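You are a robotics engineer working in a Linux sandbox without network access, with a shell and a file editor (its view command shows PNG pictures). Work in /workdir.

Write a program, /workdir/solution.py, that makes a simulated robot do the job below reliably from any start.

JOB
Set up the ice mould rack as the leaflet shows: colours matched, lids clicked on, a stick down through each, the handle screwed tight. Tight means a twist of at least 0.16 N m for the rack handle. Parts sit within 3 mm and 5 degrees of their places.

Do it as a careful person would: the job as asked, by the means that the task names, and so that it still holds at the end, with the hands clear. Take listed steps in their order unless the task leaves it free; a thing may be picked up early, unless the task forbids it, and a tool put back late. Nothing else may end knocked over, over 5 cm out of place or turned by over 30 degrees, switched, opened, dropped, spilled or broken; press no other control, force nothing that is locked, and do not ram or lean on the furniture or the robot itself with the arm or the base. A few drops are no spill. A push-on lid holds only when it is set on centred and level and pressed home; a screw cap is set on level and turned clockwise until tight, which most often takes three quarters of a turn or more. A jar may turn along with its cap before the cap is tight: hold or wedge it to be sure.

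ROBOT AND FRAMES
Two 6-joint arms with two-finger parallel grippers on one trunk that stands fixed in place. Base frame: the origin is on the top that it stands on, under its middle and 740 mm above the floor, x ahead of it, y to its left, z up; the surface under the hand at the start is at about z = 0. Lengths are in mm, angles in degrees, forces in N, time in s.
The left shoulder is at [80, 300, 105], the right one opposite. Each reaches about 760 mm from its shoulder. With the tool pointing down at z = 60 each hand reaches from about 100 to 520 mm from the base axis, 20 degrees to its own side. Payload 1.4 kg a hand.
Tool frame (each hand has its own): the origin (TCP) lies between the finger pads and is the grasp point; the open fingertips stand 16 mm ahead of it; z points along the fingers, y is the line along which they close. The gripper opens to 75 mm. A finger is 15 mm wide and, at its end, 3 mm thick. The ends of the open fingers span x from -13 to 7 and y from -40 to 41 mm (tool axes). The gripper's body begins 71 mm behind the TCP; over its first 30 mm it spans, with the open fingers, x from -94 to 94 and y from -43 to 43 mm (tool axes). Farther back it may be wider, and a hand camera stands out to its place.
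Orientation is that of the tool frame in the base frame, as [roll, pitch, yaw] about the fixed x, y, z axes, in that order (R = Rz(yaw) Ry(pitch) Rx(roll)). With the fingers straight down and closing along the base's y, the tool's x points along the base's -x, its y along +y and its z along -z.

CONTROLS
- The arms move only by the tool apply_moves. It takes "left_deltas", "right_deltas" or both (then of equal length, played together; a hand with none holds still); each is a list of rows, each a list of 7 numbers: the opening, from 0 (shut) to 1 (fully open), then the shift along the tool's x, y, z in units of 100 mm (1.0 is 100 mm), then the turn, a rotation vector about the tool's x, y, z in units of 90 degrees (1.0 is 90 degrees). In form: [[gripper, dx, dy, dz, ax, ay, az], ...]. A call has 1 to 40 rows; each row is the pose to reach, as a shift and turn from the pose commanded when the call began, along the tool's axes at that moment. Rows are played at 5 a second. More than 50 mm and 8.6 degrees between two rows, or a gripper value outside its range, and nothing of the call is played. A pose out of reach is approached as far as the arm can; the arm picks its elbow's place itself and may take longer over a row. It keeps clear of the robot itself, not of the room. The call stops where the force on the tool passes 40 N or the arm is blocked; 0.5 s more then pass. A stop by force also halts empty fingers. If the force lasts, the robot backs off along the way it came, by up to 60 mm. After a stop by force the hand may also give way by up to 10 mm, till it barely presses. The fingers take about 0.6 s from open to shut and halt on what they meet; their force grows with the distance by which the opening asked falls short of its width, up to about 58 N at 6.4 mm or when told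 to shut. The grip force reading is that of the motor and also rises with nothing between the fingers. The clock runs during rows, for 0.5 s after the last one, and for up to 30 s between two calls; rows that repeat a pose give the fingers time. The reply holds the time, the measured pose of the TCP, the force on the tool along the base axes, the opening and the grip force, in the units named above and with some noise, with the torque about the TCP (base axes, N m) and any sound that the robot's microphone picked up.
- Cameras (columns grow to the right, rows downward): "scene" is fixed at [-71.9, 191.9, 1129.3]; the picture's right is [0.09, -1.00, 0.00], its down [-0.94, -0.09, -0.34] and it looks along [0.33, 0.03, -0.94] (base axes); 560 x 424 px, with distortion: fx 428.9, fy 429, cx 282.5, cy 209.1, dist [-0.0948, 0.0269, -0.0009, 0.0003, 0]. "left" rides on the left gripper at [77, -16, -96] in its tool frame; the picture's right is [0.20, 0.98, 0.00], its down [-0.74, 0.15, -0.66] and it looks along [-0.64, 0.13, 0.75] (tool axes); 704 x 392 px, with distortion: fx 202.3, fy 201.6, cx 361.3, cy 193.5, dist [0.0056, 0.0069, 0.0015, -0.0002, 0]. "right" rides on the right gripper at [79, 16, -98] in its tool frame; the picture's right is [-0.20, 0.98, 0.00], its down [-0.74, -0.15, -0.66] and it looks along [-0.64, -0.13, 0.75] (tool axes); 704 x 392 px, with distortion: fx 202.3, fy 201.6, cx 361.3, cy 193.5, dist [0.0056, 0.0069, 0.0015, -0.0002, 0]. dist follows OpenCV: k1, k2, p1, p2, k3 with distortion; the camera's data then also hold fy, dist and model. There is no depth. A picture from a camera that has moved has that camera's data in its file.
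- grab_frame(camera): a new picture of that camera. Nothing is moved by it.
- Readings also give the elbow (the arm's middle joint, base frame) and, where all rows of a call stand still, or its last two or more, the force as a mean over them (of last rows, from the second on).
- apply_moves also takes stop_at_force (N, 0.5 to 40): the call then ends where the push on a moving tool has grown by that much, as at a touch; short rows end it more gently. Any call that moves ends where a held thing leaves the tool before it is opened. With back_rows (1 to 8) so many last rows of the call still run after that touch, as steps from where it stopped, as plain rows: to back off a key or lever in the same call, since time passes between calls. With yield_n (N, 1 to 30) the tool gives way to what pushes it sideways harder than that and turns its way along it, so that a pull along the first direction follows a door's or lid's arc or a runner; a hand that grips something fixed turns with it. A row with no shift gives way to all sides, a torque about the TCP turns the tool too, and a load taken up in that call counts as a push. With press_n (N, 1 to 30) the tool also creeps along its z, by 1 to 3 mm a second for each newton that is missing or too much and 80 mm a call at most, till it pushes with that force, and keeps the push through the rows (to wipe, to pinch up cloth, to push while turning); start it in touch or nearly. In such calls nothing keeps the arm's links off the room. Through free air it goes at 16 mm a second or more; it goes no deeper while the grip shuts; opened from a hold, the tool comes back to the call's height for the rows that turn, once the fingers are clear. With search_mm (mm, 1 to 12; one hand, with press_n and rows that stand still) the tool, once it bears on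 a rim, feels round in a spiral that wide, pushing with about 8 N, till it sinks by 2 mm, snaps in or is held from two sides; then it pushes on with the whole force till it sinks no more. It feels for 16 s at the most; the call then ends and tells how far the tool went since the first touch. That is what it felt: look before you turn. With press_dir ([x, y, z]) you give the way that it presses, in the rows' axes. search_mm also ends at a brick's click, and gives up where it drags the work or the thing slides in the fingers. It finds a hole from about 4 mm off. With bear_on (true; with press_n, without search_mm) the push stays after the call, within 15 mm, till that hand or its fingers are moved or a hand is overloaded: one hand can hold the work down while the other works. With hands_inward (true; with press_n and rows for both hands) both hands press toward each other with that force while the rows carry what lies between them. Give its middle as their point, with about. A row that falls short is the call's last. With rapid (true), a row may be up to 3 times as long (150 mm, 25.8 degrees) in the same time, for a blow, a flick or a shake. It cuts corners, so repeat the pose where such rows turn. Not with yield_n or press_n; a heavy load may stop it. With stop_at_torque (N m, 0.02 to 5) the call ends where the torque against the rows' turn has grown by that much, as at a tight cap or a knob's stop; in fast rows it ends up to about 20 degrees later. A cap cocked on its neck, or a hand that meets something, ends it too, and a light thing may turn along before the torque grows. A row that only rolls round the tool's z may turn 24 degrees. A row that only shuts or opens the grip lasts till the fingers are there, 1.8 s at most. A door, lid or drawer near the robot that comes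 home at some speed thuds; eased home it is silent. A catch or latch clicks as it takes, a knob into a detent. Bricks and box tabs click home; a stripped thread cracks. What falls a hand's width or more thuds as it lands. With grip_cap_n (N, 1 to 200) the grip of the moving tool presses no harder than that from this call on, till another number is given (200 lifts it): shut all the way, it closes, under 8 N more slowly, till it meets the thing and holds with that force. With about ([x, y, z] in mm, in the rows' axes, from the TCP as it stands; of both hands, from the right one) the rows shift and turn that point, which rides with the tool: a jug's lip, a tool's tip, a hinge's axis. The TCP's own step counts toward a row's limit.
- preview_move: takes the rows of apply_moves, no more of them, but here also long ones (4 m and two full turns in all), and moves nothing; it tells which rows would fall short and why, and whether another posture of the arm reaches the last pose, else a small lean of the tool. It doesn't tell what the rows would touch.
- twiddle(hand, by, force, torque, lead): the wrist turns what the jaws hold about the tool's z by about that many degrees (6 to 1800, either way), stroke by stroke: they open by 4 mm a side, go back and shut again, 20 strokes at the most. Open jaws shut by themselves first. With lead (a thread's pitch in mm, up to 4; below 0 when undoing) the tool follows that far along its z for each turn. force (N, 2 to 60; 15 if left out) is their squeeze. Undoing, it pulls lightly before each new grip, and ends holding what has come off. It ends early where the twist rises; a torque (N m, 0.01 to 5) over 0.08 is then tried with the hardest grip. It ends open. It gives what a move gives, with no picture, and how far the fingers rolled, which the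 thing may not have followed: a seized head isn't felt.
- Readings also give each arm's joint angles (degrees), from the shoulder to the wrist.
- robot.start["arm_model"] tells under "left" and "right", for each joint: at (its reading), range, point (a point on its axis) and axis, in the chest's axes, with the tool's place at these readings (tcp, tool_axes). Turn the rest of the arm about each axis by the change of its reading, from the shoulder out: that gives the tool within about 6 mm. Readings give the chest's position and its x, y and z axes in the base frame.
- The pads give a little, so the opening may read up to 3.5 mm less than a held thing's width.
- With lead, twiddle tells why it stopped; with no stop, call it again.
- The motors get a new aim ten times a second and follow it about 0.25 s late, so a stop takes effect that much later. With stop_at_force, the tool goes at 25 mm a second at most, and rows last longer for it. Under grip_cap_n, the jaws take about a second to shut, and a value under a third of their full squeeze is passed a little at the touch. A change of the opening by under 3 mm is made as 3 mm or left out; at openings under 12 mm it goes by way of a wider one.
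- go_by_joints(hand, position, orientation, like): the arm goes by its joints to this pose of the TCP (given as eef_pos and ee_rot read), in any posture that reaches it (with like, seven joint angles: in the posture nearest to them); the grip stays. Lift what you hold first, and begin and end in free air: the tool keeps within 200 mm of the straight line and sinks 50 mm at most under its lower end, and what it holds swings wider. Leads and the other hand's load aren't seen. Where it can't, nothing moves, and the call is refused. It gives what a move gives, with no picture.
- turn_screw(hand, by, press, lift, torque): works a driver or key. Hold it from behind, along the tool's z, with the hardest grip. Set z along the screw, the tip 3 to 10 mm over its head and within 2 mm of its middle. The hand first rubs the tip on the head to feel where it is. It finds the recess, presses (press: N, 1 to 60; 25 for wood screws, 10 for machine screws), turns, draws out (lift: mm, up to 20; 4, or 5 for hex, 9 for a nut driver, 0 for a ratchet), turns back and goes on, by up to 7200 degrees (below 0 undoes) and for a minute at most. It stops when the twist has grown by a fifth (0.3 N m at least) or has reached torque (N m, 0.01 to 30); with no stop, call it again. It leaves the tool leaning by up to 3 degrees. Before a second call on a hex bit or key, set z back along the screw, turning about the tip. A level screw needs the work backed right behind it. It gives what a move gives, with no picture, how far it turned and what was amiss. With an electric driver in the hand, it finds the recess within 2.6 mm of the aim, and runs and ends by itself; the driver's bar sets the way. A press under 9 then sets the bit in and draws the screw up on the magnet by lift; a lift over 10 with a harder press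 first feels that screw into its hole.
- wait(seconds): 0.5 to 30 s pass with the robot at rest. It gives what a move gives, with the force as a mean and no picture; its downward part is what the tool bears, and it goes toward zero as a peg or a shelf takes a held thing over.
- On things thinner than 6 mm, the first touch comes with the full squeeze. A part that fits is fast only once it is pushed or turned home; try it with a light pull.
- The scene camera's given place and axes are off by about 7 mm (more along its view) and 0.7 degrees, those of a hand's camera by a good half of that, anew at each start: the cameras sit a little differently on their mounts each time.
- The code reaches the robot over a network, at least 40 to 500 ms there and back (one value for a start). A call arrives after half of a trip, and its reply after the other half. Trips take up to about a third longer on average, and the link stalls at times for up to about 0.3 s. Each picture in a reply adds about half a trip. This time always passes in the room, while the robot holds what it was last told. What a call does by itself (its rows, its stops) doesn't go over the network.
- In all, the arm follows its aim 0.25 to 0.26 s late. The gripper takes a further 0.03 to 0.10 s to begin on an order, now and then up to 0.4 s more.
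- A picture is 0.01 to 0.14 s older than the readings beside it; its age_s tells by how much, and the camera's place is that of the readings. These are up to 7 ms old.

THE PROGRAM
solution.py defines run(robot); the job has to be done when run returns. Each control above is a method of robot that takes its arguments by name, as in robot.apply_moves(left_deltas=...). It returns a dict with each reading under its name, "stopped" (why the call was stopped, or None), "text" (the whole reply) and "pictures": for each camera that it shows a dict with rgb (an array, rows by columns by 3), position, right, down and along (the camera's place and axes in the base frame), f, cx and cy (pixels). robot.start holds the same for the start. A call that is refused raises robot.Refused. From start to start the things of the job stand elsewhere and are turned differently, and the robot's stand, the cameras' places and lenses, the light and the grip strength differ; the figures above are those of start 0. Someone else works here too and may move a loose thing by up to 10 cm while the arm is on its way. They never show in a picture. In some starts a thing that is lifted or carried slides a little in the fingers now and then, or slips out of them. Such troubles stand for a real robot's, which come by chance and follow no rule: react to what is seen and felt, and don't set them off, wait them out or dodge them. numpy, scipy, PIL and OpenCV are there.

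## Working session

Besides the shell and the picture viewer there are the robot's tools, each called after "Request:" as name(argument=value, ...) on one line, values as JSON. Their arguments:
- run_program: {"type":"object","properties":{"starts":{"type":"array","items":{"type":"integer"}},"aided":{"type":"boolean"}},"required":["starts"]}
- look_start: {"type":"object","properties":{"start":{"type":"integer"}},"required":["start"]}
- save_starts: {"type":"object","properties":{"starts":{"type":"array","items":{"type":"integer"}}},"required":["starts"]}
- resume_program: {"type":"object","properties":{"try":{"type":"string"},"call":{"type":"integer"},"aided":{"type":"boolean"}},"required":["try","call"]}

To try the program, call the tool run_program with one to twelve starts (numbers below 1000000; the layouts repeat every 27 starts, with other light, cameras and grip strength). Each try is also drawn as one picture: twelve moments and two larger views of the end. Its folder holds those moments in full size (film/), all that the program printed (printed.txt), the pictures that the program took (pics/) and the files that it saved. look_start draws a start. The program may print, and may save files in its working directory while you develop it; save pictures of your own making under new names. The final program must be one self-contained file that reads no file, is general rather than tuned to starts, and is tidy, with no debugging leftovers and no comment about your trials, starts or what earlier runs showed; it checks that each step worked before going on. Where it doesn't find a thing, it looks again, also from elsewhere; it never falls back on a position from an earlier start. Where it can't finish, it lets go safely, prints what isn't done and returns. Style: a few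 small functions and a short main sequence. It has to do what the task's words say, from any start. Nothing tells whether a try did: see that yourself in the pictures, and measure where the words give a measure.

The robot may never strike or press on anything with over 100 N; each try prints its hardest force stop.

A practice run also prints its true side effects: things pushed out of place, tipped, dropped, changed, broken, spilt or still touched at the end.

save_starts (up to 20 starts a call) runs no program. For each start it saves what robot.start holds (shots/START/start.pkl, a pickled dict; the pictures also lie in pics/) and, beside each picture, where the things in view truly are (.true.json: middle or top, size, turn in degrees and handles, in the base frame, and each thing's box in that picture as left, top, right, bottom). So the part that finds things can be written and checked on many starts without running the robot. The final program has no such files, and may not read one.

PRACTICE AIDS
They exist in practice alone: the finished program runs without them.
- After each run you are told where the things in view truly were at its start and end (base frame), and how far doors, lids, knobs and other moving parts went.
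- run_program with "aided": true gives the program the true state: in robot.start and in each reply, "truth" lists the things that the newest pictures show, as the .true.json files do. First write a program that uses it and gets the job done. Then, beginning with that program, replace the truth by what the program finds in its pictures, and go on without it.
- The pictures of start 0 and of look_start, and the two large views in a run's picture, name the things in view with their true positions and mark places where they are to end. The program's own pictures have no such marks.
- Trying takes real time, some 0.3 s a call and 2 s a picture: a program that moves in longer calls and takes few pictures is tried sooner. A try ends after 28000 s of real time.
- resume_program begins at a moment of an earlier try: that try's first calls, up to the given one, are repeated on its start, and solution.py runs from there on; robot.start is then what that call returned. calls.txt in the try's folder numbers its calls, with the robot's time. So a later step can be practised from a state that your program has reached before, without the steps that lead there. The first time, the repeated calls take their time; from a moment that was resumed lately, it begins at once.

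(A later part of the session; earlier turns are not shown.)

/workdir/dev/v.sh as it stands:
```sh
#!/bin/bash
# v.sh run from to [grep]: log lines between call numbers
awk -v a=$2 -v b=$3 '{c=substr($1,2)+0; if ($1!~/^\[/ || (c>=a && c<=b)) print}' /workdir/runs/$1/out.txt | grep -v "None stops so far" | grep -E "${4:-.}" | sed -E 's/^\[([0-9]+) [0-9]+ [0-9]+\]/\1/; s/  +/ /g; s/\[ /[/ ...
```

```bash
cd /workdir/dev; W=130 ./v.sh 037_start149 78 118 | cut -c1-110 | head -40; W=200 ./v.sh 037_start149 600 812 "choose stick|check|holder|relocated|hover stick|PLACED stick" | cut -c1-120 | head -32;  W=120 ./v.sh 037_start146 578 586
```

```text
78 left [0. 0.2 0.5 4.3 -0.4 1.8 0. -0. -1. -2. 2.4 -7.3 0. -0.2 0. ]
78 right [-0.4 0.1 -0.1 3. 0.5 -0.3 -1.7 -0.3 0. 1.3 2.5 -15.9 -0.3 0. -0.1]
78 rack [288.6 101.8] 1.27 holder [393. -167.] 88.00
78 green mould [384 167 23] t84 1.00 | purple lid [322 -166 18] t2 0.98 | green lid [123 -139 13] t0 0.96 | pu
78 draw green mould [-40. -0.9 -0. ] [0.] left
81 rack [-1.5 0.2 -0. -0. 0. -0.2] 0.93
85 hauled [28.3 -26.8 0.2 0. 0.3 -0.1] [2.9 -1.1 3.9]
86 hauled [27.3 -26.3 -0.3 0.4 1.3 -0.4] [4.8 0.3 4. ]
87 hauled [26.6 -25. -0.5 0.6 1.2 -0.2] [6.3 0.9 2.4]
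88 hauled [26.6 -24.6 -0.6 1. 1.3 -0.2] [5.4 0.6 4.3]
89 hauled [26.7 -24.2 -0.7 1.1 1.3 -0.2] [8. 0.8 3.9]
90 hauled [26.5 -23.6 -0.8 1.1 1.7 0.1] [9.1 -0.9 4.3]
91 hauled [26.4 -23.1 -1.2 1. 1.7 0. ] [9. 1.2 3.8]
92 hauled [24.9 -20.1 -0.9 1.3 1.3 0.3] [8.8 1.8 2.5]
93 hauled [24.9 -19.8 -0.9 1.2 1.3 0.2] [8.9 3.9 2.1]
94 hauled [23.4 -17.2 -0.7 1. 1. 0.2] [9.4 2.7 2.6]
95 hauled [21.3 -14.3 -0.2 0.3 0.6 0.1] [12. 1.1 4. ]
96 hauled [17.1 -10.5 -0.4 -0.2 0.4 -0. ] [12.1 0.8 3.6]
97 hauled [12.7 -6.1 -0.9 -0.4 0.3 -0.2] [11. 0.6 3.3]
98 hauled [8.1 -1.1 -1. -0.3 0.3 0.3] [12. -0.9 6.1]
99 hauled [0. 4. -1.1 -0.8 -0.3 0.3] [11.6 -0.7 1.9]
100 hauled [-0.3 3.6 -1.1 -0.8 -0.3 0.3] [9.2 -3. 1.3]
101 hauled [-1. 3.8 -1.1 -0.9 -0.4 0.2] [8.9 -3.7 2. ]
102 hauled [-1.1 3.5 -1.1 -0.8 -0.4 0.1] [8. -3.8 -0.6]
103 hauled [-1.2 3.5 -1. -0.8 -0.2 0.1] [9.6 -3.5 -0.5]
104 hauled [-1.2 3.3 -1.1 -0.8 -0.3 0.1] [7.8 -3.4 -1.1]
105 hauled [-1.3 3. -1.2 -0.7 -0.3 0.1] [5. -0.9 -3.1]
106 hauled [-1.4 2.7 -1. -0.7 -0.3 -0.1] [4.4 -3.3 -3.3]
107 hauled [-4.7 2.6 -1.1 -0.9 -1.1 -0.2] [3.9 -3. -6.9]
108 hauled [-6.7 2.5 -0.9 -0.7 -1.6 -0.2] [3.7 -0.7 -3.4]
109 hauled [-6.6 1.9 -1. -0.6 -1.5 -0.1] [1.8 -1.4 -6. ]
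109 drawn 7.30 [-6.5 0.9 -1.2 -0.4 -1.8 -0.2] [1.8 -1.4 -6. ]
114 rack [4.6 -3.1 -0. -0. 0. 3.3] 0.93
116 check green mould [381.5 168.1 20.7] 81.85 0.88
116 choose green mould [381.5 168.1 20.7] 81.85 right 9 5
629 check purple lid [109.7 -61.5 12.7] 3.52 0.53
657 choose stick [389.9 -256.9 65. ] 0.00 right 17 5
660 check stick [385. -256.5 65. ] 0.00 0.03
667 check again stick [389.9 -256.9 65. ] 0.00 0
667 holder 0.16 [386. -170.9] 82 0.42 [324. -192.4] 82
667 relocated stick [316 -282 65] t0 0.00 | stick [316 -246 65] t0 1.00 | stick [321 -210 65] t0 1.00 | stick [327 -175 
667 choose stick [326.6 -174.6 65. ] 0.00 right 17 5
669 check stick [333.1 -183.4 65. ] 1.45 0.48
676 check again stick [326.6 -174.6 65. ] 0.00 0
676 holder 0.72 [333.3 -202.4] 88 0.70 [333.2 -165.6] 86
676 relocated stick [335 -293 65] t0 0.00 | stick [331 -256 65] t0 1.00 | stick [333 -220 65] t0 1.00 | stick [327 -212 
676 choose stick [336.6 -112.5 65. ] 0.00 right 17 5
678 check stick [335.1 -111.6 65. ] 2.24 0.50
678 choose stick [335.1 -111.6 65. ] 2.24 right 17 5
680 hover stick [-0.7 -3.1 -0. 1.3 -0.1 -3.6] 0.79
708 PLACED stick 5 [-0.1 -0.4 0. -0.1 0. -0. ] 1.00 
708 choose stick [336.3 -148.7 65. ] 0.00 left 9 2
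711 check stick [337.7 -149.7 65. ] 0.02 0.58
711 choose stick [337.7 -149.7 65. ] 0.02 left 9 2
713 hover stick [-0.7 1.9 0. 0.1 0. -1.1] 0.62
741 PLACED stick 2 [0.1 -0.7 -0. 0.5 0.1 0. ] 1.00 
741 choose stick [330.3 -257.8 65. ] 0.00 right 13 3
744 check stick [326.3 -254.9 65. ] 0.18 0.52
744 choose stick [326.3 -254.9 65. ] 0.18 right 13 3
746 hover stick [4.5 -5.8 0.1 -3.2 0.1 1.1] 0.47
774 PLACED stick 3 [0.1 0.5 0. 0.5 -0.1 0. ] 1.00 
774 choose stick [331.1 -214.3 65. ] 0.00 right 13 4
776 check stick [326.6 -222.6 65. ] 0.06 0.57
776 choose stick [326.6 -222.6 65. ] 0.06 right 13 4
778 hover stick [-1.3 -3.4 0.1 -2.8 0.1 0.4] 0.45
808 PLACED stick 4 [0.1 0.7 -0. -0.5 0.1 -0. ] 1.00 
812 check stick [337.8 -294.6 65. ] 1.09 0.47
578 rack near [0.9 -0.1 -0. -0. 0. -0.1] 0.80
578 in hand [-0.7 0.1 -0.1 -0.1 -0.9 0. ] 1.00
578 slot [0.2 0.8 25.6] 0.69
578 truly [169.8 170.9 161.4] 
586 fed 100.50 [0. -1. 97.8] [-0.5 -2.6 -1.9]
 File "solution.py", line 2190, in assemble
 deliver(scene, holding[0], None) if holding else advance(scene)
 ~~~~~~~^^^^^^^
 File "solution.py", line 2150, in advance
 return check(scene, sorted(scene.workers, key=lambda arm: np.linalg.norm(part.middle - arm.base))[-(part.looks == 2)], 
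 File "solution.py", line 1728, in check
 return relocate(scene, part, views)
 File "solution.py", line 1685, in relocate
 scene.update_holder(views)
 ~~~~~~~~~~~~~~~~~~~^^^^^^^
 File "solution.py", line 1482, in update_holder
 for bonus, place in ((0.1, self.holder.place), (0, search_holder(views, slots))):
 ~~~~~~~~~~~~~^^^^^^^^^^^^^^
 File "solution.py", line 1219, in search_holder
 votes = [cv2.GaussianBlur((strips if abs(slot - np.array(slots)).min() < 9 else dark) / (seen + 6), (0, 0), 0.7) for sl
 ~~~~~~~~~~~~~~~~~~~~~~~~~~~~~~~^^
 return umr_minimum(a, axis, None, out, keepdims, initial, where)
ValueError: zero-size array to reduction operation minimum which has no identity
```

```bash
cd /workdir/dev; wc -l src/*; cat b.sh; cat v.sh; cat sm.sh; cat ed.py
```

```text
   195 src/a_geo.py
   195 src/b_view.py
    81 src/c_room.py
   227 src/d_arm.py
    59 src/e_plan.py
   402 src/f_things.py
   127 src/g_find.py
    66 src/h_table.py
   134 src/k_scene.py
    90 src/l_survey.py
   101 src/m_ways.py
   551 src/n_job.py
  2228 total
#!/bin/bash
cd /workdir; cat dev/src/[a-w]_*.py dev/x_dev.py dev/$1.py > solution.py; python3 -m py_compile solution.py
#!/bin/bash
# v.sh run from to [grep]: log lines between call numbers
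awk -v a=$2 -v b=$3 '{c=substr($1,2)+0; if ($1!~/^\[/ || (c>=a && c<=b)) print}' /workdir/runs/$1/out.txt | grep -v "None stops so far" | grep -E "${4:-.}" | sed -E 's/^\[([0-9]+) [0-9]+ [0-9]+\]/\1/; s/  +/ /g; s/\[ /[/g' | cut -c1-${W:-170}
#!/bin/bash
# sm.sh NNN: troubles per run
for d in /workdir/runs/$1_start*; do echo "== $(basename $d) $(tail -1 $d/out.txt | cut -c1-40)"; grep -E "TROUBLE|LOST|>>|FAULT|no way" $d/out.txt | grep -v "heard: snap" | sed -E 's/^\[([0-9]+) [0-9]+ [0-9]+\] */\1 /; s/TROUBLE (the )?//; s/>> apply_moves (None)?//; s/  +/ /g' | cut -c1-${W:-48} | awk '{c=$1; $1=""; if ($0==p) {n++} else {if (p!="") printf "%s%s%s;", pc, p, (n>1? " x" n : ""); p=$0; pc=" " c; n=1}} END {if (p!="") printf "%s%s%s\n", pc, p, (n>1? " x" n : "")}'; done
def sub(f,*pairs):
    s=open('src/'+f).read()
    for a,b in pairs:
        assert s.count(a)==1,(f,a,s.count(a)); s=s.replace(a,b)
    open('src/'+f,'w').write(s)
def cut(f,a,b,new):
    s=open('src/'+f).read(); i=s.index(a); j=s.index(b,i) if b else len(s); open('src/'+f,'w').write(s[:i]+new+s[j:])
```

```bash
cd /workdir/dev; cat src/n_job.py
```

```text
# ---------------------------------------------------------------- taking a part

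def relocate(scene, part, views):
    """Finds the things anew that lie round the place where a loose part was."""
    if isinstance(part, Stick):
        scene.update_holder(views)
    else:
        scene.update_parts(views, [part.colour], part.middle)
    log('relocated', ' | '.join(f'{p} {p.middle.round().astype(int)} t{p.tilt:.0f} {p.score:.2f}' for p in scene.loose() if p.colour == part.colour))


def watch(scene, arm, view):
    """Makes sure that the loose parts near by are still where they were."""
    for part in scene.loose((Mould, Lid, Handle)):
        if part.score > SURE and np.linalg.norm((part.middle - view.tool[:3, 3])[:2]) < 220 and part is not arm.held and not part.checked:
            part.others = Obstacles(scene.solids(part))
            colouring = part.colouring(view)
            if colouring is not None and colouring < 0.1 and all(np.linalg.norm(part.middle - spot) > 20 for spot in scene.doubted):
                scene.doubted.append(part.middle)
                log('gone', part, part.middle, colouring)
                relocate(scene, part, [view] + scene.look_round(arm, part.middle))
                raise Trouble(f"the {part} seemed to be gone")


def sight(scene, part, view, *options):
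    """Fits a loose part to a picture, a stick by way of its holder, and tells how well it matches."""
    if part not in scene.contents(scene.holder):
        return scene.examine(part, [view], *options)
    score = scene.examine(scene.holder, [view])
    scene.examine(part, [view], None, (3, 2))
    return score


def check(scene, arm, part, R=None):
    """Looks at a loose part from near by, and all round it if it is not as expected."""
    azimuth = heading(part.middle - arm.base)
    if isinstance(part, Stick) and R is not None:
        R = leaning(azimuth, 10, wrap(heading(part.place[:3, 1]) - azimuth, 180))
    R = leaning(azimuth, 10) if R is None else R
    view, before = scene.look_at(arm, apply(part.place, part.focus * Z), R, part=part), part.place
    part.score = sight(scene, part, view)
    log('check', part, part.middle, part.tilt, part.score)
    if part.score <= 0.5:
        part.place, views = before, [view] + scene.look_round(arm, part.middle)
        part.score = 0 if isinstance(part, Stick) else scene.examine(part, views)
        log('check again', part, part.middle, part.tilt, part.score)
        if part.score <= 0.65 - 0.07 * min(part.looks, 3):
            part.looks += 1
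            return relocate(scene, part, views)
        view = max(views, key=part.agreement)
    part.checked = True
    part.orient(view)
    scene.table.forget(Obstacles(part.solids()))
    watch(scene, arm, view)


def pick(scene, arm, part, grasp, tool):
    """Takes a part and lifts it."""
    grip, part.checked = inv(tool) @ part.place, False
    scene.go(arm, up(part.rises[0]) @ tool)
    view, before = arm.look(), part.place
    score = sight(scene, part, view, np.minimum(part.freedom(), [4, 4, 1.5, 1.5, 1.5, 4]), (5, 3, 2))
    log('hover', part, gap(before, part.place), score)
    if score < 0.25:
        part.place = before
        if part.colouring(view) is not None:
            raise Trouble(f"the {part} is not where it was")
    tool, out = part.place @ inv(grip), pull(scene, part)
    arm.straight(up(8) @ tool)
    arm.settle(up(8) @ tool)
    arm.straight(up(-2 * isinstance(part, Lid)) @ tool, free=False)
    arm.shut(grasp.squeeze)
    log('shut', arm.width, grasp.width, gap(arm.tool, tool), arm.force)
    if isinstance(part, Lid) and abs(arm.width + grasp.width - 30.5) < 3.5:
        grip = grip @ pose(spin(Z, 90))
    elif abs(arm.width - grasp.width + 1) > 3.5 or arm.width < 0.6:
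        arm.open(grasp.opening)
        arm.straight(up(part.rises[0]) @ arm.tool)
        raise Trouble(f"the {part} was not caught")
    arm.held, arm.slipped, arm.grip = part, False, nudged(np.eye(4), gap(arm.tool, tool) * (1, 0, not isinstance(part, Lid), 0, 1, 0)) @ grip
    if out.any():
        arm.straight(shift(out + 3 * Z) @ tool, free=False)
    arm.straight(shift(out + part.rises[0] * Z) @ tool)


def feel_grip(scene, arm, view):
    """Corrects where the held part sits in the fingers, trying wide turns and slides where a small correction does not fit."""
    part = arm.held
    old = arm.grip  # dbg
    if isinstance(part, Stick) and not part.misses:
        part.slide(view)
    score = scene.examine(part, [view], part.slip, (8, 5, 3, 2), view.tool)
    if score < 0.45:
        fitted = part.place
        part.search(view, view.tool @ pose(spin(Y, np.arange(-40, 41, 2)), np.outer(range(-12, 7, 3), arm.grip[:3, 2])[:, None]).reshape(-1, 4, 4) @ arm.grip)
        wide = scene.examine(part, [view], part.slip, (5, 3, 2), view.tool)
        log('wide', score, wide, gap(np.eye(4), inv(view.tool) @ part.place @ inv(old)))
        if wide < score + 0.2:
            part.place = fitted
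    arm.grip = inv(view.tool) @ part.place
    log('in hand', gap(np.eye(4), arm.grip @ inv(old)), score)


def let_go(arm, place):
    part, arm.held = arm.held, None
    part.place, part.oriented, part.misses, part.slid = place, False, 0, 0.0
    arm.push((0, 0, 0), 0)
    arm.open(min(arm.width + 17, 75))
    with suppress(Trouble):
        arm.straight(up(part.rises[0]) @ arm.tool)


def touch_down(scene, arm, tool):
    """Brings the held part down on the table, after a look at the spot."""
    part = arm.held
    watch(scene, arm, scene.look_at(arm, (tool @ arm.grip)[:3, 3], tool[:3, :3], 150))
    scene.go(arm, up(part.rises[0]) @ tool)
    arm.straight(up(-2) @ tool, free=False, mm=7)
    log('touch down', part, (tool @ arm.grip)[:3, 3], gap(arm.tool, tool), arm.force)


def plan_swing(scene, arm):
    """Tool poses that swing round the knob of the held handle while its foot stands on the table, or None."""
    knob, lean, share = apply(arm.grip, KNOB * Z), lean_of(arm.grip), np.linspace(0, 1, 9)
    grips = pinch(KNOB, 0, lean + (-22 - lean) * share) @ shift(-knob)
    spots = np.reshape([spot for spot in free_spots(scene, arm.held, 25) if not spot[2] and spot[0] > 20], (-1, 1, 1, 1, 3))
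    tilts = np.outer((-4, 0, 4), 1 - share) - 4 * share
    tools = (pose(spin(Z, ANY_WAY)[:, None, None] @ spin(Y, tilts), spots) @ grips).reshape(-1, len(share), 4, 4)
    q = arm.joints_for(np.concatenate([tools, up(25) @ tools[:, ::8]], 1))
    tools, q = (column[slack(q).min(1) > 4] for column in (tools, q))
    room = arm.room(q[:, :9:4], scene.obstacles(arm), arm.width).min(1) if len(tools) else np.zeros(1)
    if room.max() < 4:
        return None
    q, ahead = q[:, 0], tools[:, 0, 2, 2]
    cost = 4 * ramp(room, 16, 4) + 99 * (room < 4) + abs(q[:, 4:]).sum(1) / 60 + ramp(q[:, 2], 70, 20) + abs(q[:, 0] - arm.q[0]) / 300 - 6 * ahead
    log('swing', lean, (tools[cost.argmin(), 0] @ arm.grip)[:3, 3], tilt_of(tools[cost.argmin(), 0] @ pose(DOWN)), q[cost.argmin()], room[cost.argmin()])
    return tools[cost.argmin()]


def swing(scene, arm, tools):
    """Stands the handle on the table, swings the loosened fingers round its knob till they hold it from above, and looks how they do."""
    part, knob = arm.held, apply(arm.grip, KNOB * Z)
    touch_down(scene, arm, tools[0])
    arm.push(knob, 5)
    arm.shut(13)
    tools = shift((arm.tool @ arm.grip - tools[0] @ arm.grip)[:3, 3]) @ tools
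    log('stands', apply(arm.tool, arm.grip[:3, 3]), arm.force)
    sunk = 0
    for tool in tools:
        arm.send(along([arm.aim, arm.loaded(arm.joints_for(up(-sunk) @ tool), knob, 7)], 12, 3))
        sunk = (apply(tool, knob) - apply(arm.tool, knob))[2]
        log('   swung', apply(arm.tool, knob) - apply(tool, knob), arm.force, arm.width)
        if sunk > 10:
            break
    arm.shut(part.squeeze)
    standing = arm.tool
    arm.straight(up(25) @ standing)
    view = arm.look()
    x, lean = grid(range(-9, 10, 3), range(-90, 10)).reshape(-1, 2).T
    places = standing @ shift(np.outer(x, X) + knob) @ inv(pinch(KNOB, 0, lean))
    sink = places[:, 2, 3] - 7 * np.hypot(places[:, 0, 2], places[:, 1, 2])
    part.search(view, view.tool @ inv(standing) @ (shift(np.outer(-sink, Z)) @ places)[abs(sink) < 16])
    log('found', lean_of(inv(view.tool) @ part.place), apply(inv(view.tool) @ part.place, 105 * Z))
    scene.examine(part, [view], [2, 0.7, 0.4, 1, 1, 1], (3, 2, 2), view.tool)
    arm.grip = inv(view.tool) @ part.place
    log('fitted', lean_of(arm.grip), apply(arm.grip, 105 * Z), arm.grip[:3, 3])


def upright(scene, arm):
    """Gets the knob of the held handle into the fingers from above. One that keeps missing the stud is stood on the table and looked at again."""
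    part = arm.held
    for again in (part.misses % 3 == 2, False):
        if -76 < lean_of(arm.grip) < 30 and (again or not part.goes_home(arm.grip, arm.width)) and (tools := plan_swing(scene, arm)) is not None:
            swing(scene, arm, tools)


# ---------------------------------------------------------------- putting a part in the rack

FACE = 18  # the steps of a stroke from one of the knob's ten faces to the next
GIVE = 1.5  # how far a part that has been fed onto something reads below it


def track_rack(scene, arm, view):
    """Corrects where the rack is, and looks round for it if it is not there."""
    old = scene.rack.place  # dbg
    score = scene.examine(scene.rack, [view])
    log('rack', gap(old, scene.rack.place), score)
    if score < 0.3:
        tops = [80 * (hole in scene.seated(Lid)) or 74 * (hole in scene.seated(Mould)) for hole in range(6)]
        views = scene.look_round(arm, scene.rack.middle)
        scene.move(scene.rack, max((search_rack(view, tops) for view in views), key=lambda found: found[0])[1])
        scene.examine(scene.rack, views)
        raise Trouble("the rack has been moved")


def hover(scene, arm, tool):
    """Brings the held part over the place of its release; a stick so that the camera has its foot against the plain top of the lid."""
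    over = up(arm.held.rises[1]) @ tool
    if isinstance(arm.held, Stick):
        foot, eye = apply(over, [arm.grip[:3, 3], arm.mount()[:3, 3]])
        back = (foot - eye) * (1, 1, 0) * (foot[2] - Lid.seat - Lid.rim[1]) / (foot - eye)[2]
        for side in np.array([-17, 17]) * arm.side * (-1) ** arm.held.misses:
            with suppress(NoWay):
                return scene.go(arm, shift(back + side * unit(over[:3, 1] * (1, 1, 0))) @ over)
    scene.go(arm, over)


def aim_at(scene, arm, hole, tool):
    """Brings the held part over a hole, looks at both, and gives the tool's pose for the part's release there."""
    part, grip = arm.held, arm.grip
    turned = scene.rack.place[:3, :3].T @ (tool @ grip)[:3, :3]
    hover(scene, arm, tool)
    view = arm.look()
    old = scene.rack.place  # dbg
    score = scene.examine(scene.rack, [view], [3, 3, 0.01, 0.01, 0.01, 0.7], (4, 3, 2))
    log('rack near', gap(old, scene.rack.place), score)
    if score < 0.3:
        raise Trouble("the rack is not where it was")
    feel_grip(scene, arm, view)
    if np.linalg.norm(gap(grip, arm.grip)[3:]) > 8:
        raise Trouble(f"the {part} has turned in the fingers")
    spot = scene.rack.seat_for(part, hole, part.release)[:3, 3]
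    if isinstance(part, Stick):
        lid = scene.seated(Lid)[hole]
        if scene.examine(lid, [view], [1.5, 1.5, 0.3, 1, 1, 0.01], (4, 3, 2)) > 0.4:
            log('slot', apply(lid.place, lid.height * Z) - spot, lid.tilt)
            spot[:2] = apply(lid.place, lid.height * Z)[:2]
    log('truly', part.middle, truths(part.middle))
    return pose(scene.rack.place[:3, :3] @ turned, spot + (part.misses > 1) * DICE.normal(0, (1.2, 1.2, 0))) @ inv(arm.grip)


def foot_height(arm):
    return (arm.tool @ arm.grip)[2, 3]


def feed(arm, tool, touch, end):
    """Lines the held part's foot up over the height at which it may touch, and lowers it step by step. Tells whether it has got to the end."""
    foot, spot = arm.grip[:3, 3], (tool @ arm.grip)[:3, 3]
    aim, last = up(-spot[2]) @ tool, np.inf
    arm.straight(up(touch + 13) @ aim)
    arm.settle(up(touch + 13) @ aim, foot)
    for height in np.arange(touch + 7, end - 9, -5):
        arm.straight(up(height) @ aim, free=False)
        log('   fed', height, apply(arm.tool, foot) - spot * (1, 1, 0), arm.force)
        if foot_height(arm) < end or foot_height(arm) > max(last - 2.6, height + 4):
            break
        last = foot_height(arm)
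        if last > touch + 1:
            aim = shift(0.7 * (spot - apply(arm.tool, foot)) * (1, 1, 0)) @ aim
    return foot_height(arm) < end


def landed(arm, level):
    """Corrects how far the held part's foot is from the camera, now that it bears on something this high."""
    ray, off = unit(arm.grip[:3, 3] - arm.mount()[:3, 3]), level - GIVE - foot_height(arm)
    log('landed', foot_height(arm), off, arm.force)
    arm.grip = shift(ray * np.clip(off / min(arm.tool[2, :3] @ ray, -0.3), -5, 5)) @ arm.grip


def put_mould(scene, arm, tool):
    if not feed(arm, tool, Rack.centre, Rack.centre - 8):
        return False
    arm.straight(tool, free=False, mm=7)
    return foot_height(arm) < Mould.release + 6


def hook(scene, arm, tool):
    """Tilts the held lid, hooks its skirt over the mould's rim, and levels it."""
    foot = apply(tool, arm.grip[:3, 3])
    stages = ((14, 6, 20), (14, 6, 8), (14, -3.5, 7), (0, -2.5, 4), (0, 0, -2))
    ways = np.array([[shift(foot + aside * way + rise * Z) @ pose(spin(np.cross(Z, way), tilt)) @ shift(-foot) @ tool for tilt, aside, rise in stages]
                     for way in circle(1, n=8)])
    q = arm.joints_for(ways[:, :3])
    under = [mould for mould in scene.seated(Mould).values() if np.linalg.norm((mould.middle - foot)[:2]) < 10]
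    spare = np.minimum(slack(q), arm.room(q, scene.obstacles(arm, *under), arm.width) + 3).min(1)
    if spare.max() < 0.5:
        return feed(arm, tool, Lid.seat + 4, Lid.seat)
    first, *rest = ways[(np.minimum(spare, 5) + DICE.uniform(0, 1, len(ways)) - 9 * (spare < 0.5)).argmax()]
    arm.straight(first)
    arm.settle(first, arm.grip[:3, 3])
    for T in rest:
        arm.straight(T, free=False, mm=4)
    log('hooked', apply(arm.tool, arm.grip[:3, 3]) - foot, arm.force, spare.round())


def put_lid(scene, arm, tool):
    """Sets a lid on its mould and presses it till it clicks."""
    foot, arm.heard = arm.grip[:3, 3], ""
    hook(scene, arm, tool)
    for newtons in range(8, 39, 6):
        if "snap" in arm.heard or arm.force[2] > 33 or foot_height(arm) > Lid.seat + 5:
            break
        arm.push(foot, newtons)
    log('pressed', newtons, apply(arm.tool, foot) - apply(tool, foot), arm.force)
    return "snap" in arm.heard


def put_stick(scene, arm, tool):
    """Feeds a stick into its slot, and lets it slide down till the fingers shut on nothing above it."""
    if not feed(arm, tool, Lid.seat + Lid.height, Stick.release + 5):
        if foot_height(arm) > Lid.seat + Lid.height - 6:
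            landed(arm, Lid.seat + Lid.height - 1)
        return False
    opening = arm.width + 15
    for _ in range(5):
        arm.open(opening)
        arm.straight(up(max(Stick.seat + Stick.height + 20 - arm.tool[2, 3], 0)) @ arm.tool)
        arm.shut(arm.squeeze)
        log('slid', arm.width)
        if arm.width < 0.6:
            break
        arm.straight(up(-12) @ arm.tool, free=False)
    return True


def stroke(arm, tool, knob):
    """The joint angles, two degrees apart, of the longest clockwise stroke about the knob that passes this tool pose; and where it does."""
    axis = shift(*apply(tool, knob)[:2], 0)
    q = arm.joints_for(axis @ pose(spin(Z, np.arange(180, -181, -2))) @ inv(axis) @ tool)
    free = np.r_[(slack(q[:-1]) > 2) & (abs(np.diff(q, axis=0)).max(1) < 12) & (arm.own_room(q[:-1], 46) > 6), False]
    first = last = 90
    while free[last + 1] and last < 144:
        last += 1
    while first and free[first - 1] and last - first < 90:
        first -= 1
    log('strokes', first, last)
    return q[first:last + 1], 90 - first


def tighten(arm, tool):
    """Screws the handle down stroke by stroke, bearing on it so that the rack stays put. Tells whether it has got tight."""
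    knob = apply(arm.grip, KNOB * Z)
    q, at = stroke(arm, tool, knob)
    turned = careful = snug = 0
    for _ in range(40):
        twist = 0
        with suppress(Trouble):
            while at < len(q) - 1 and twist < TIGHT and snug < 30:
                step = min(1 if turned < careful else 6, len(q) - 1 - at)
                at, turned = at + step, turned + 2 * step
                arm.send(along([arm.aim, arm.loaded(q[at] + np.clip(8 * (q[at] - arm.q), -arm.PLAY, arm.PLAY), knob, 9)], 25, 7))
                twist = arm.reply[arm.hand + "_ft_torque"][2]
                careful, snug = turned + 30 if twist > 0.16 else careful, snug + 2 * step if twist > 0.24 else 0
                if twist > 0.16 or at == len(q) - 1:  # dbg
                    log('turn', turned, twist, rotvec(arm.tool[:3, :3] @ arm.tool_at(arm.aim)[:3, :3].T)[2], apply(arm.tool, knob) - apply(tool, knob), arm.force, arm.width)
        tight, snug = twist >= TIGHT or snug >= 30, 0
        if (tight and turned > 360) or turned > 2500:
            return tight
        arm.push(knob, 0)
        arm.open(46)
        back = at % FACE if at >= FACE else 0
        arm.follow(q[back:at + 1:3][::-1], free=False)
        arm.shut(Handle.squeeze)
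        at, arm.slipped = back, False
        if arm.width < 20:
            raise Trouble("the handle has not stayed on the stud")
    return False


def put_handle(scene, arm, tool):
    """Feels the rack's height with the handle's socket, sets that on the stud, and screws it tight."""
    feed(arm, shift(22 * scene.rack.place[:3, 1]) @ tool, Rack.centre, Rack.centre - 10)
    landed(arm, Rack.centre)
    arm.straight(up(22) @ arm.tool)
    tool = aim_at(scene, arm, 6, tool)
    feed(arm, tool, Rack.stud_top, Handle.seat + 1)
    log('on stud', foot_height(arm), truths(scene.rack.middle))
    if abs(foot_height(arm) + GIVE - Handle.release) > 2.8:
        return False
    arm.held.tight = tighten(arm, up(foot_height(arm) - Handle.release) @ tool)
    return True


def confirm(scene, arm, part):
    """Makes sure by sight that a part is where it has been put in the rack."""
    def shown(views):
        seat, score = part.place, scene.examine(part, views, [1.5, 1.5, 2, 1, 1, 0.01])
        log('PLACED', part, part.hole, gap(seat, part.place), score, truths(part.middle))
        part.place = seat
        return score > 0.5
    if not shown([scene.look_at(arm, apply(part.place, part.height * Z), arm.tool[:3, :3])]) and not shown(views := scene.look_round(arm, part.middle)):
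        part.hole = None
        relocate(scene, part, views)
        raise Trouble(f"the {part} is not in its place")


def deliver(scene, arm, wanted):
    """Puts the held part in the rack, or on the table for another grip."""
    part = arm.held
    if type(part) is scene.due() is Handle and arm.width > 20 and np.isfinite(home_costs(scene, part, [6])[0, scene.workers.index(arm), 0]):
        upright(scene, arm)
    hole, tool = destination(scene, arm, wanted)
    if hole is not None:
        view = scene.look_at(arm, (scene.rack.middle + scene.rack.seat_for(part, hole, 48)[:3, 3]) / 2, tool[:3, :3], 140)
        track_rack(scene, arm, view)
    else:
        view = arm.look()
    feel_grip(scene, arm, view)
    hole, tool = destination(scene, arm, hole)
    log('deliver', part, hole, arm.joints_for(tool))
    if hole is None:
        touch_down(scene, arm, tool)
        return let_go(arm, tool @ arm.grip)
    tool = aim_at(scene, arm, hole, tool)
    if not {Mould: put_mould, Lid: put_lid, Stick: put_stick, Handle: put_handle}[type(part)](scene, arm, tool):
        part.misses += 1
        arm.straight(up(part.release + part.rises[1] - foot_height(arm)) @ arm.tool)
        raise Trouble(f"the {part} did not go in")
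    part.hole = hole
    let_go(arm, up(part.seat - part.release) @ tool @ arm.grip)
    if not isinstance(part, Handle):
        confirm(scene, arm, part)


# ---------------------------------------------------------------- the job

FAULTS = (Trouble, ValueError, LookupError)  # the last two come from pictures that show too little to reckon with


def look_again(scene):
    """Looks over all the table for the parts that are missing."""
    scene.sweeps += 1
    views = [view for arm in scene.workers for view in sweep(scene, arm, DICE.uniform(-15, 15))]
    scene.update_parts(views, (PURPLE, ORANGE, GREEN, STEEL))
    log('swept', ' | '.join(f'{p} {p.middle.round().astype(int)} t{p.tilt:.0f} {p.score:.2f}' for p in scene.loose(scene.due())))


def draw_aside(scene, part):
    """Draws the rack by its stud a little away from a part that lies half under it."""
    rack, scene.drags = scene.rack, scene.drags + 1
    side = apply(inv(rack.place), part.middle)[:2] / rack.bulk[0][:2]
    away = -rack.place[:3, abs(side).argmax()] * np.sign(side[abs(side).argmax()])
    others = np.vstack([moved_balls(other.place, other.balls) for other in scene.loose() if other is not part] + [(0, 0, 0, 52)])
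    rooms = Obstacles(rack.solids()).apart(moved_balls(pose(p=np.outer(range(41), -away)), others))
    drag = away * np.cumprod(rooms[1:] >= min(rooms[0], 3)).sum()
    ways = [(*accesses(arm, [rack.by_stud], rack.place, [0 * Z, 30 * Z, drag, drag + 30 * Z], scene.obstacles(arm, rack)), arm) for arm in scene.workers]
    cost, (tool,), arm = min(ways, key=lambda way: way[0])
    log('draw', part, drag, cost, arm.hand)
    if np.isfinite(cost) and drag.any():
        arm.opening, before = rack.by_stud.opening, rack.place
        track_rack(scene, arm, scene.look_at(arm, rack.middle, tool[:3, :3]))
        tool = rack.place @ inv(before) @ tool
        scene.go(arm, up(30) @ tool)
        arm.straight(tool, free=False)
        arm.shut(rack.by_stud.squeeze)
        start = arm.tool
        arm.haul(shift(drag) @ start)
        log('drawn', arm.width, gap(arm.tool, shift(drag) @ tool), arm.force)
        scene.move(rack, shift((arm.tool - start)[:3, 3] * (1, 1, 0)) @ rack.place)
        arm.push((0, 0, 0), 0)
        arm.open(rack.by_stud.opening)
        arm.straight(up(30) @ arm.tool)
        track_rack(scene, arm, scene.look_at(arm, rack.middle, tool[:3, :3]))
        check(scene, arm, part)


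def advance(scene):
    """Takes one step toward having the parts that are due in the rack, after freeing those that lie in it."""
    scene.daring, racked = 0, Obstacles(scene.rack.solids())
    for part in scene.loose(Plastic):
        if part.score > SURE and scene.drags < 2 and part.middle[2] < 35 and racked.distance(part.middle, 30) < 22:
            if not np.isfinite(grasp_costs(scene, part, [part.place])).any():
                return draw_aside(scene, part)
    wanted = [part for part in scene.loose(Handle) if pull(scene, part).any()] or [part for part in scene.loose(scene.due()) if scene.free_holes(part)]
    sure = [part for part in wanted if part.score > SURE or part.checked]
    unchecked = sorted((part for part in wanted if not part.checked and part.looks < 3), key=lambda part: part.looks - part.score)
    way = choose(scene, sure) if sure else None
    if way is None and unchecked:
        part = unchecked[0]
        part.looks += 1
        return check(scene, sorted(scene.workers, key=lambda arm: np.linalg.norm(part.middle - arm.base))[-(part.looks == 2)], part)
    if way is None and sure:
        scene.daring = 4
        way = choose(scene, sure)
    if way is None:
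        log('no way', *[f'{p} {p.middle}' for p in sure])
        return look_again(scene)
    part, arm, grasp, hole = way
    log('choose', part, part.middle, part.tilt, arm.hand, part.grasps.index(grasp), hole)
    tool = reach(scene, arm, part, part.place, part.rises[0], [grasp])[1][0]
    part.failures.append(tool)
    arm.opening = grasp.opening
    if part.checked:
        pick(scene, arm, part, grasp, tool)
        deliver(scene, arm, hole)
    else:
        check(scene, arm, part, tool[:3, :3])
        part.failures.pop()


def recover(scene):
    """Makes sure of what the hands hold after something has gone wrong, and looks for what they have lost."""
    for arm in scene.workers:
        if arm.held and not arm.slipped:
            arm.shut(arm.squeeze)
        if arm.held and (arm.slipped or arm.width < 0.6):
            part, spot = arm.held, arm.tool[:3, 3]
            log('LOST', part, spot, arm.width)
            let_go(arm, arm.tool @ arm.grip)
            scene.things.remove(part)
            scene.update_parts(scene.look_round(arm, spot), [part.colour], spot)


def assemble(scene):
    """Puts all the parts in the rack, in the leaflet's order."""
    done = vain = 0
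    while scene.due() and vain < 24 and scene.sweeps < 4:
        checkpoint(scene)
        try:
            holding = [arm for arm in scene.workers if arm.held]
            deliver(scene, holding[0], None) if holding else advance(scene)
        except FAULTS:
            log('TROUBLE', trouble_text())
            vain += 1
            with suppress(*FAULTS):
                recover(scene)
        vain += 1
        if done < (count := len(scene.things) - len(scene.loose(Thing))):
            done, vain, scene.sweeps = count, 0, 0


def retire(scene):
    """Leaves what a hand still holds on the table, takes the hands clear, and tells what is not done."""
    for arm in scene.workers:
        with suppress(*FAULTS):
            if arm.held:
                tool = destination(scene, arm, None, home=False)[1]
                touch_down(scene, arm, tool)
                let_go(arm, tool @ arm.grip)
        with suppress(*FAULTS):
            scene.park(arm)
    missing = [f"{count - len(scene.seated(kind))} x {kind.__name__.lower()}" for kind, count in JOB.items() if len(scene.seated(kind)) < count]
    missing += ["tightening the handle" for handle in scene.seated(Handle).values() if not handle.tight]
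    print("Not done: " + ", ".join(missing) if missing else "The rack is set up.")


def run(robot):
    robot = Spy(robot)  # dbg
    scene = Scene(robot)
    try:
        survey(scene)
        brief(scene)  # dbg
        assemble(scene)
    except FAULTS as fault:
        log('FAULT', trouble_text())
        print(f"Stopped: {fault}.")
    checkpoint(scene)
    retire(scene)
    log('ALL DONE' if scene.due() is None else 'GAVE UP')
```

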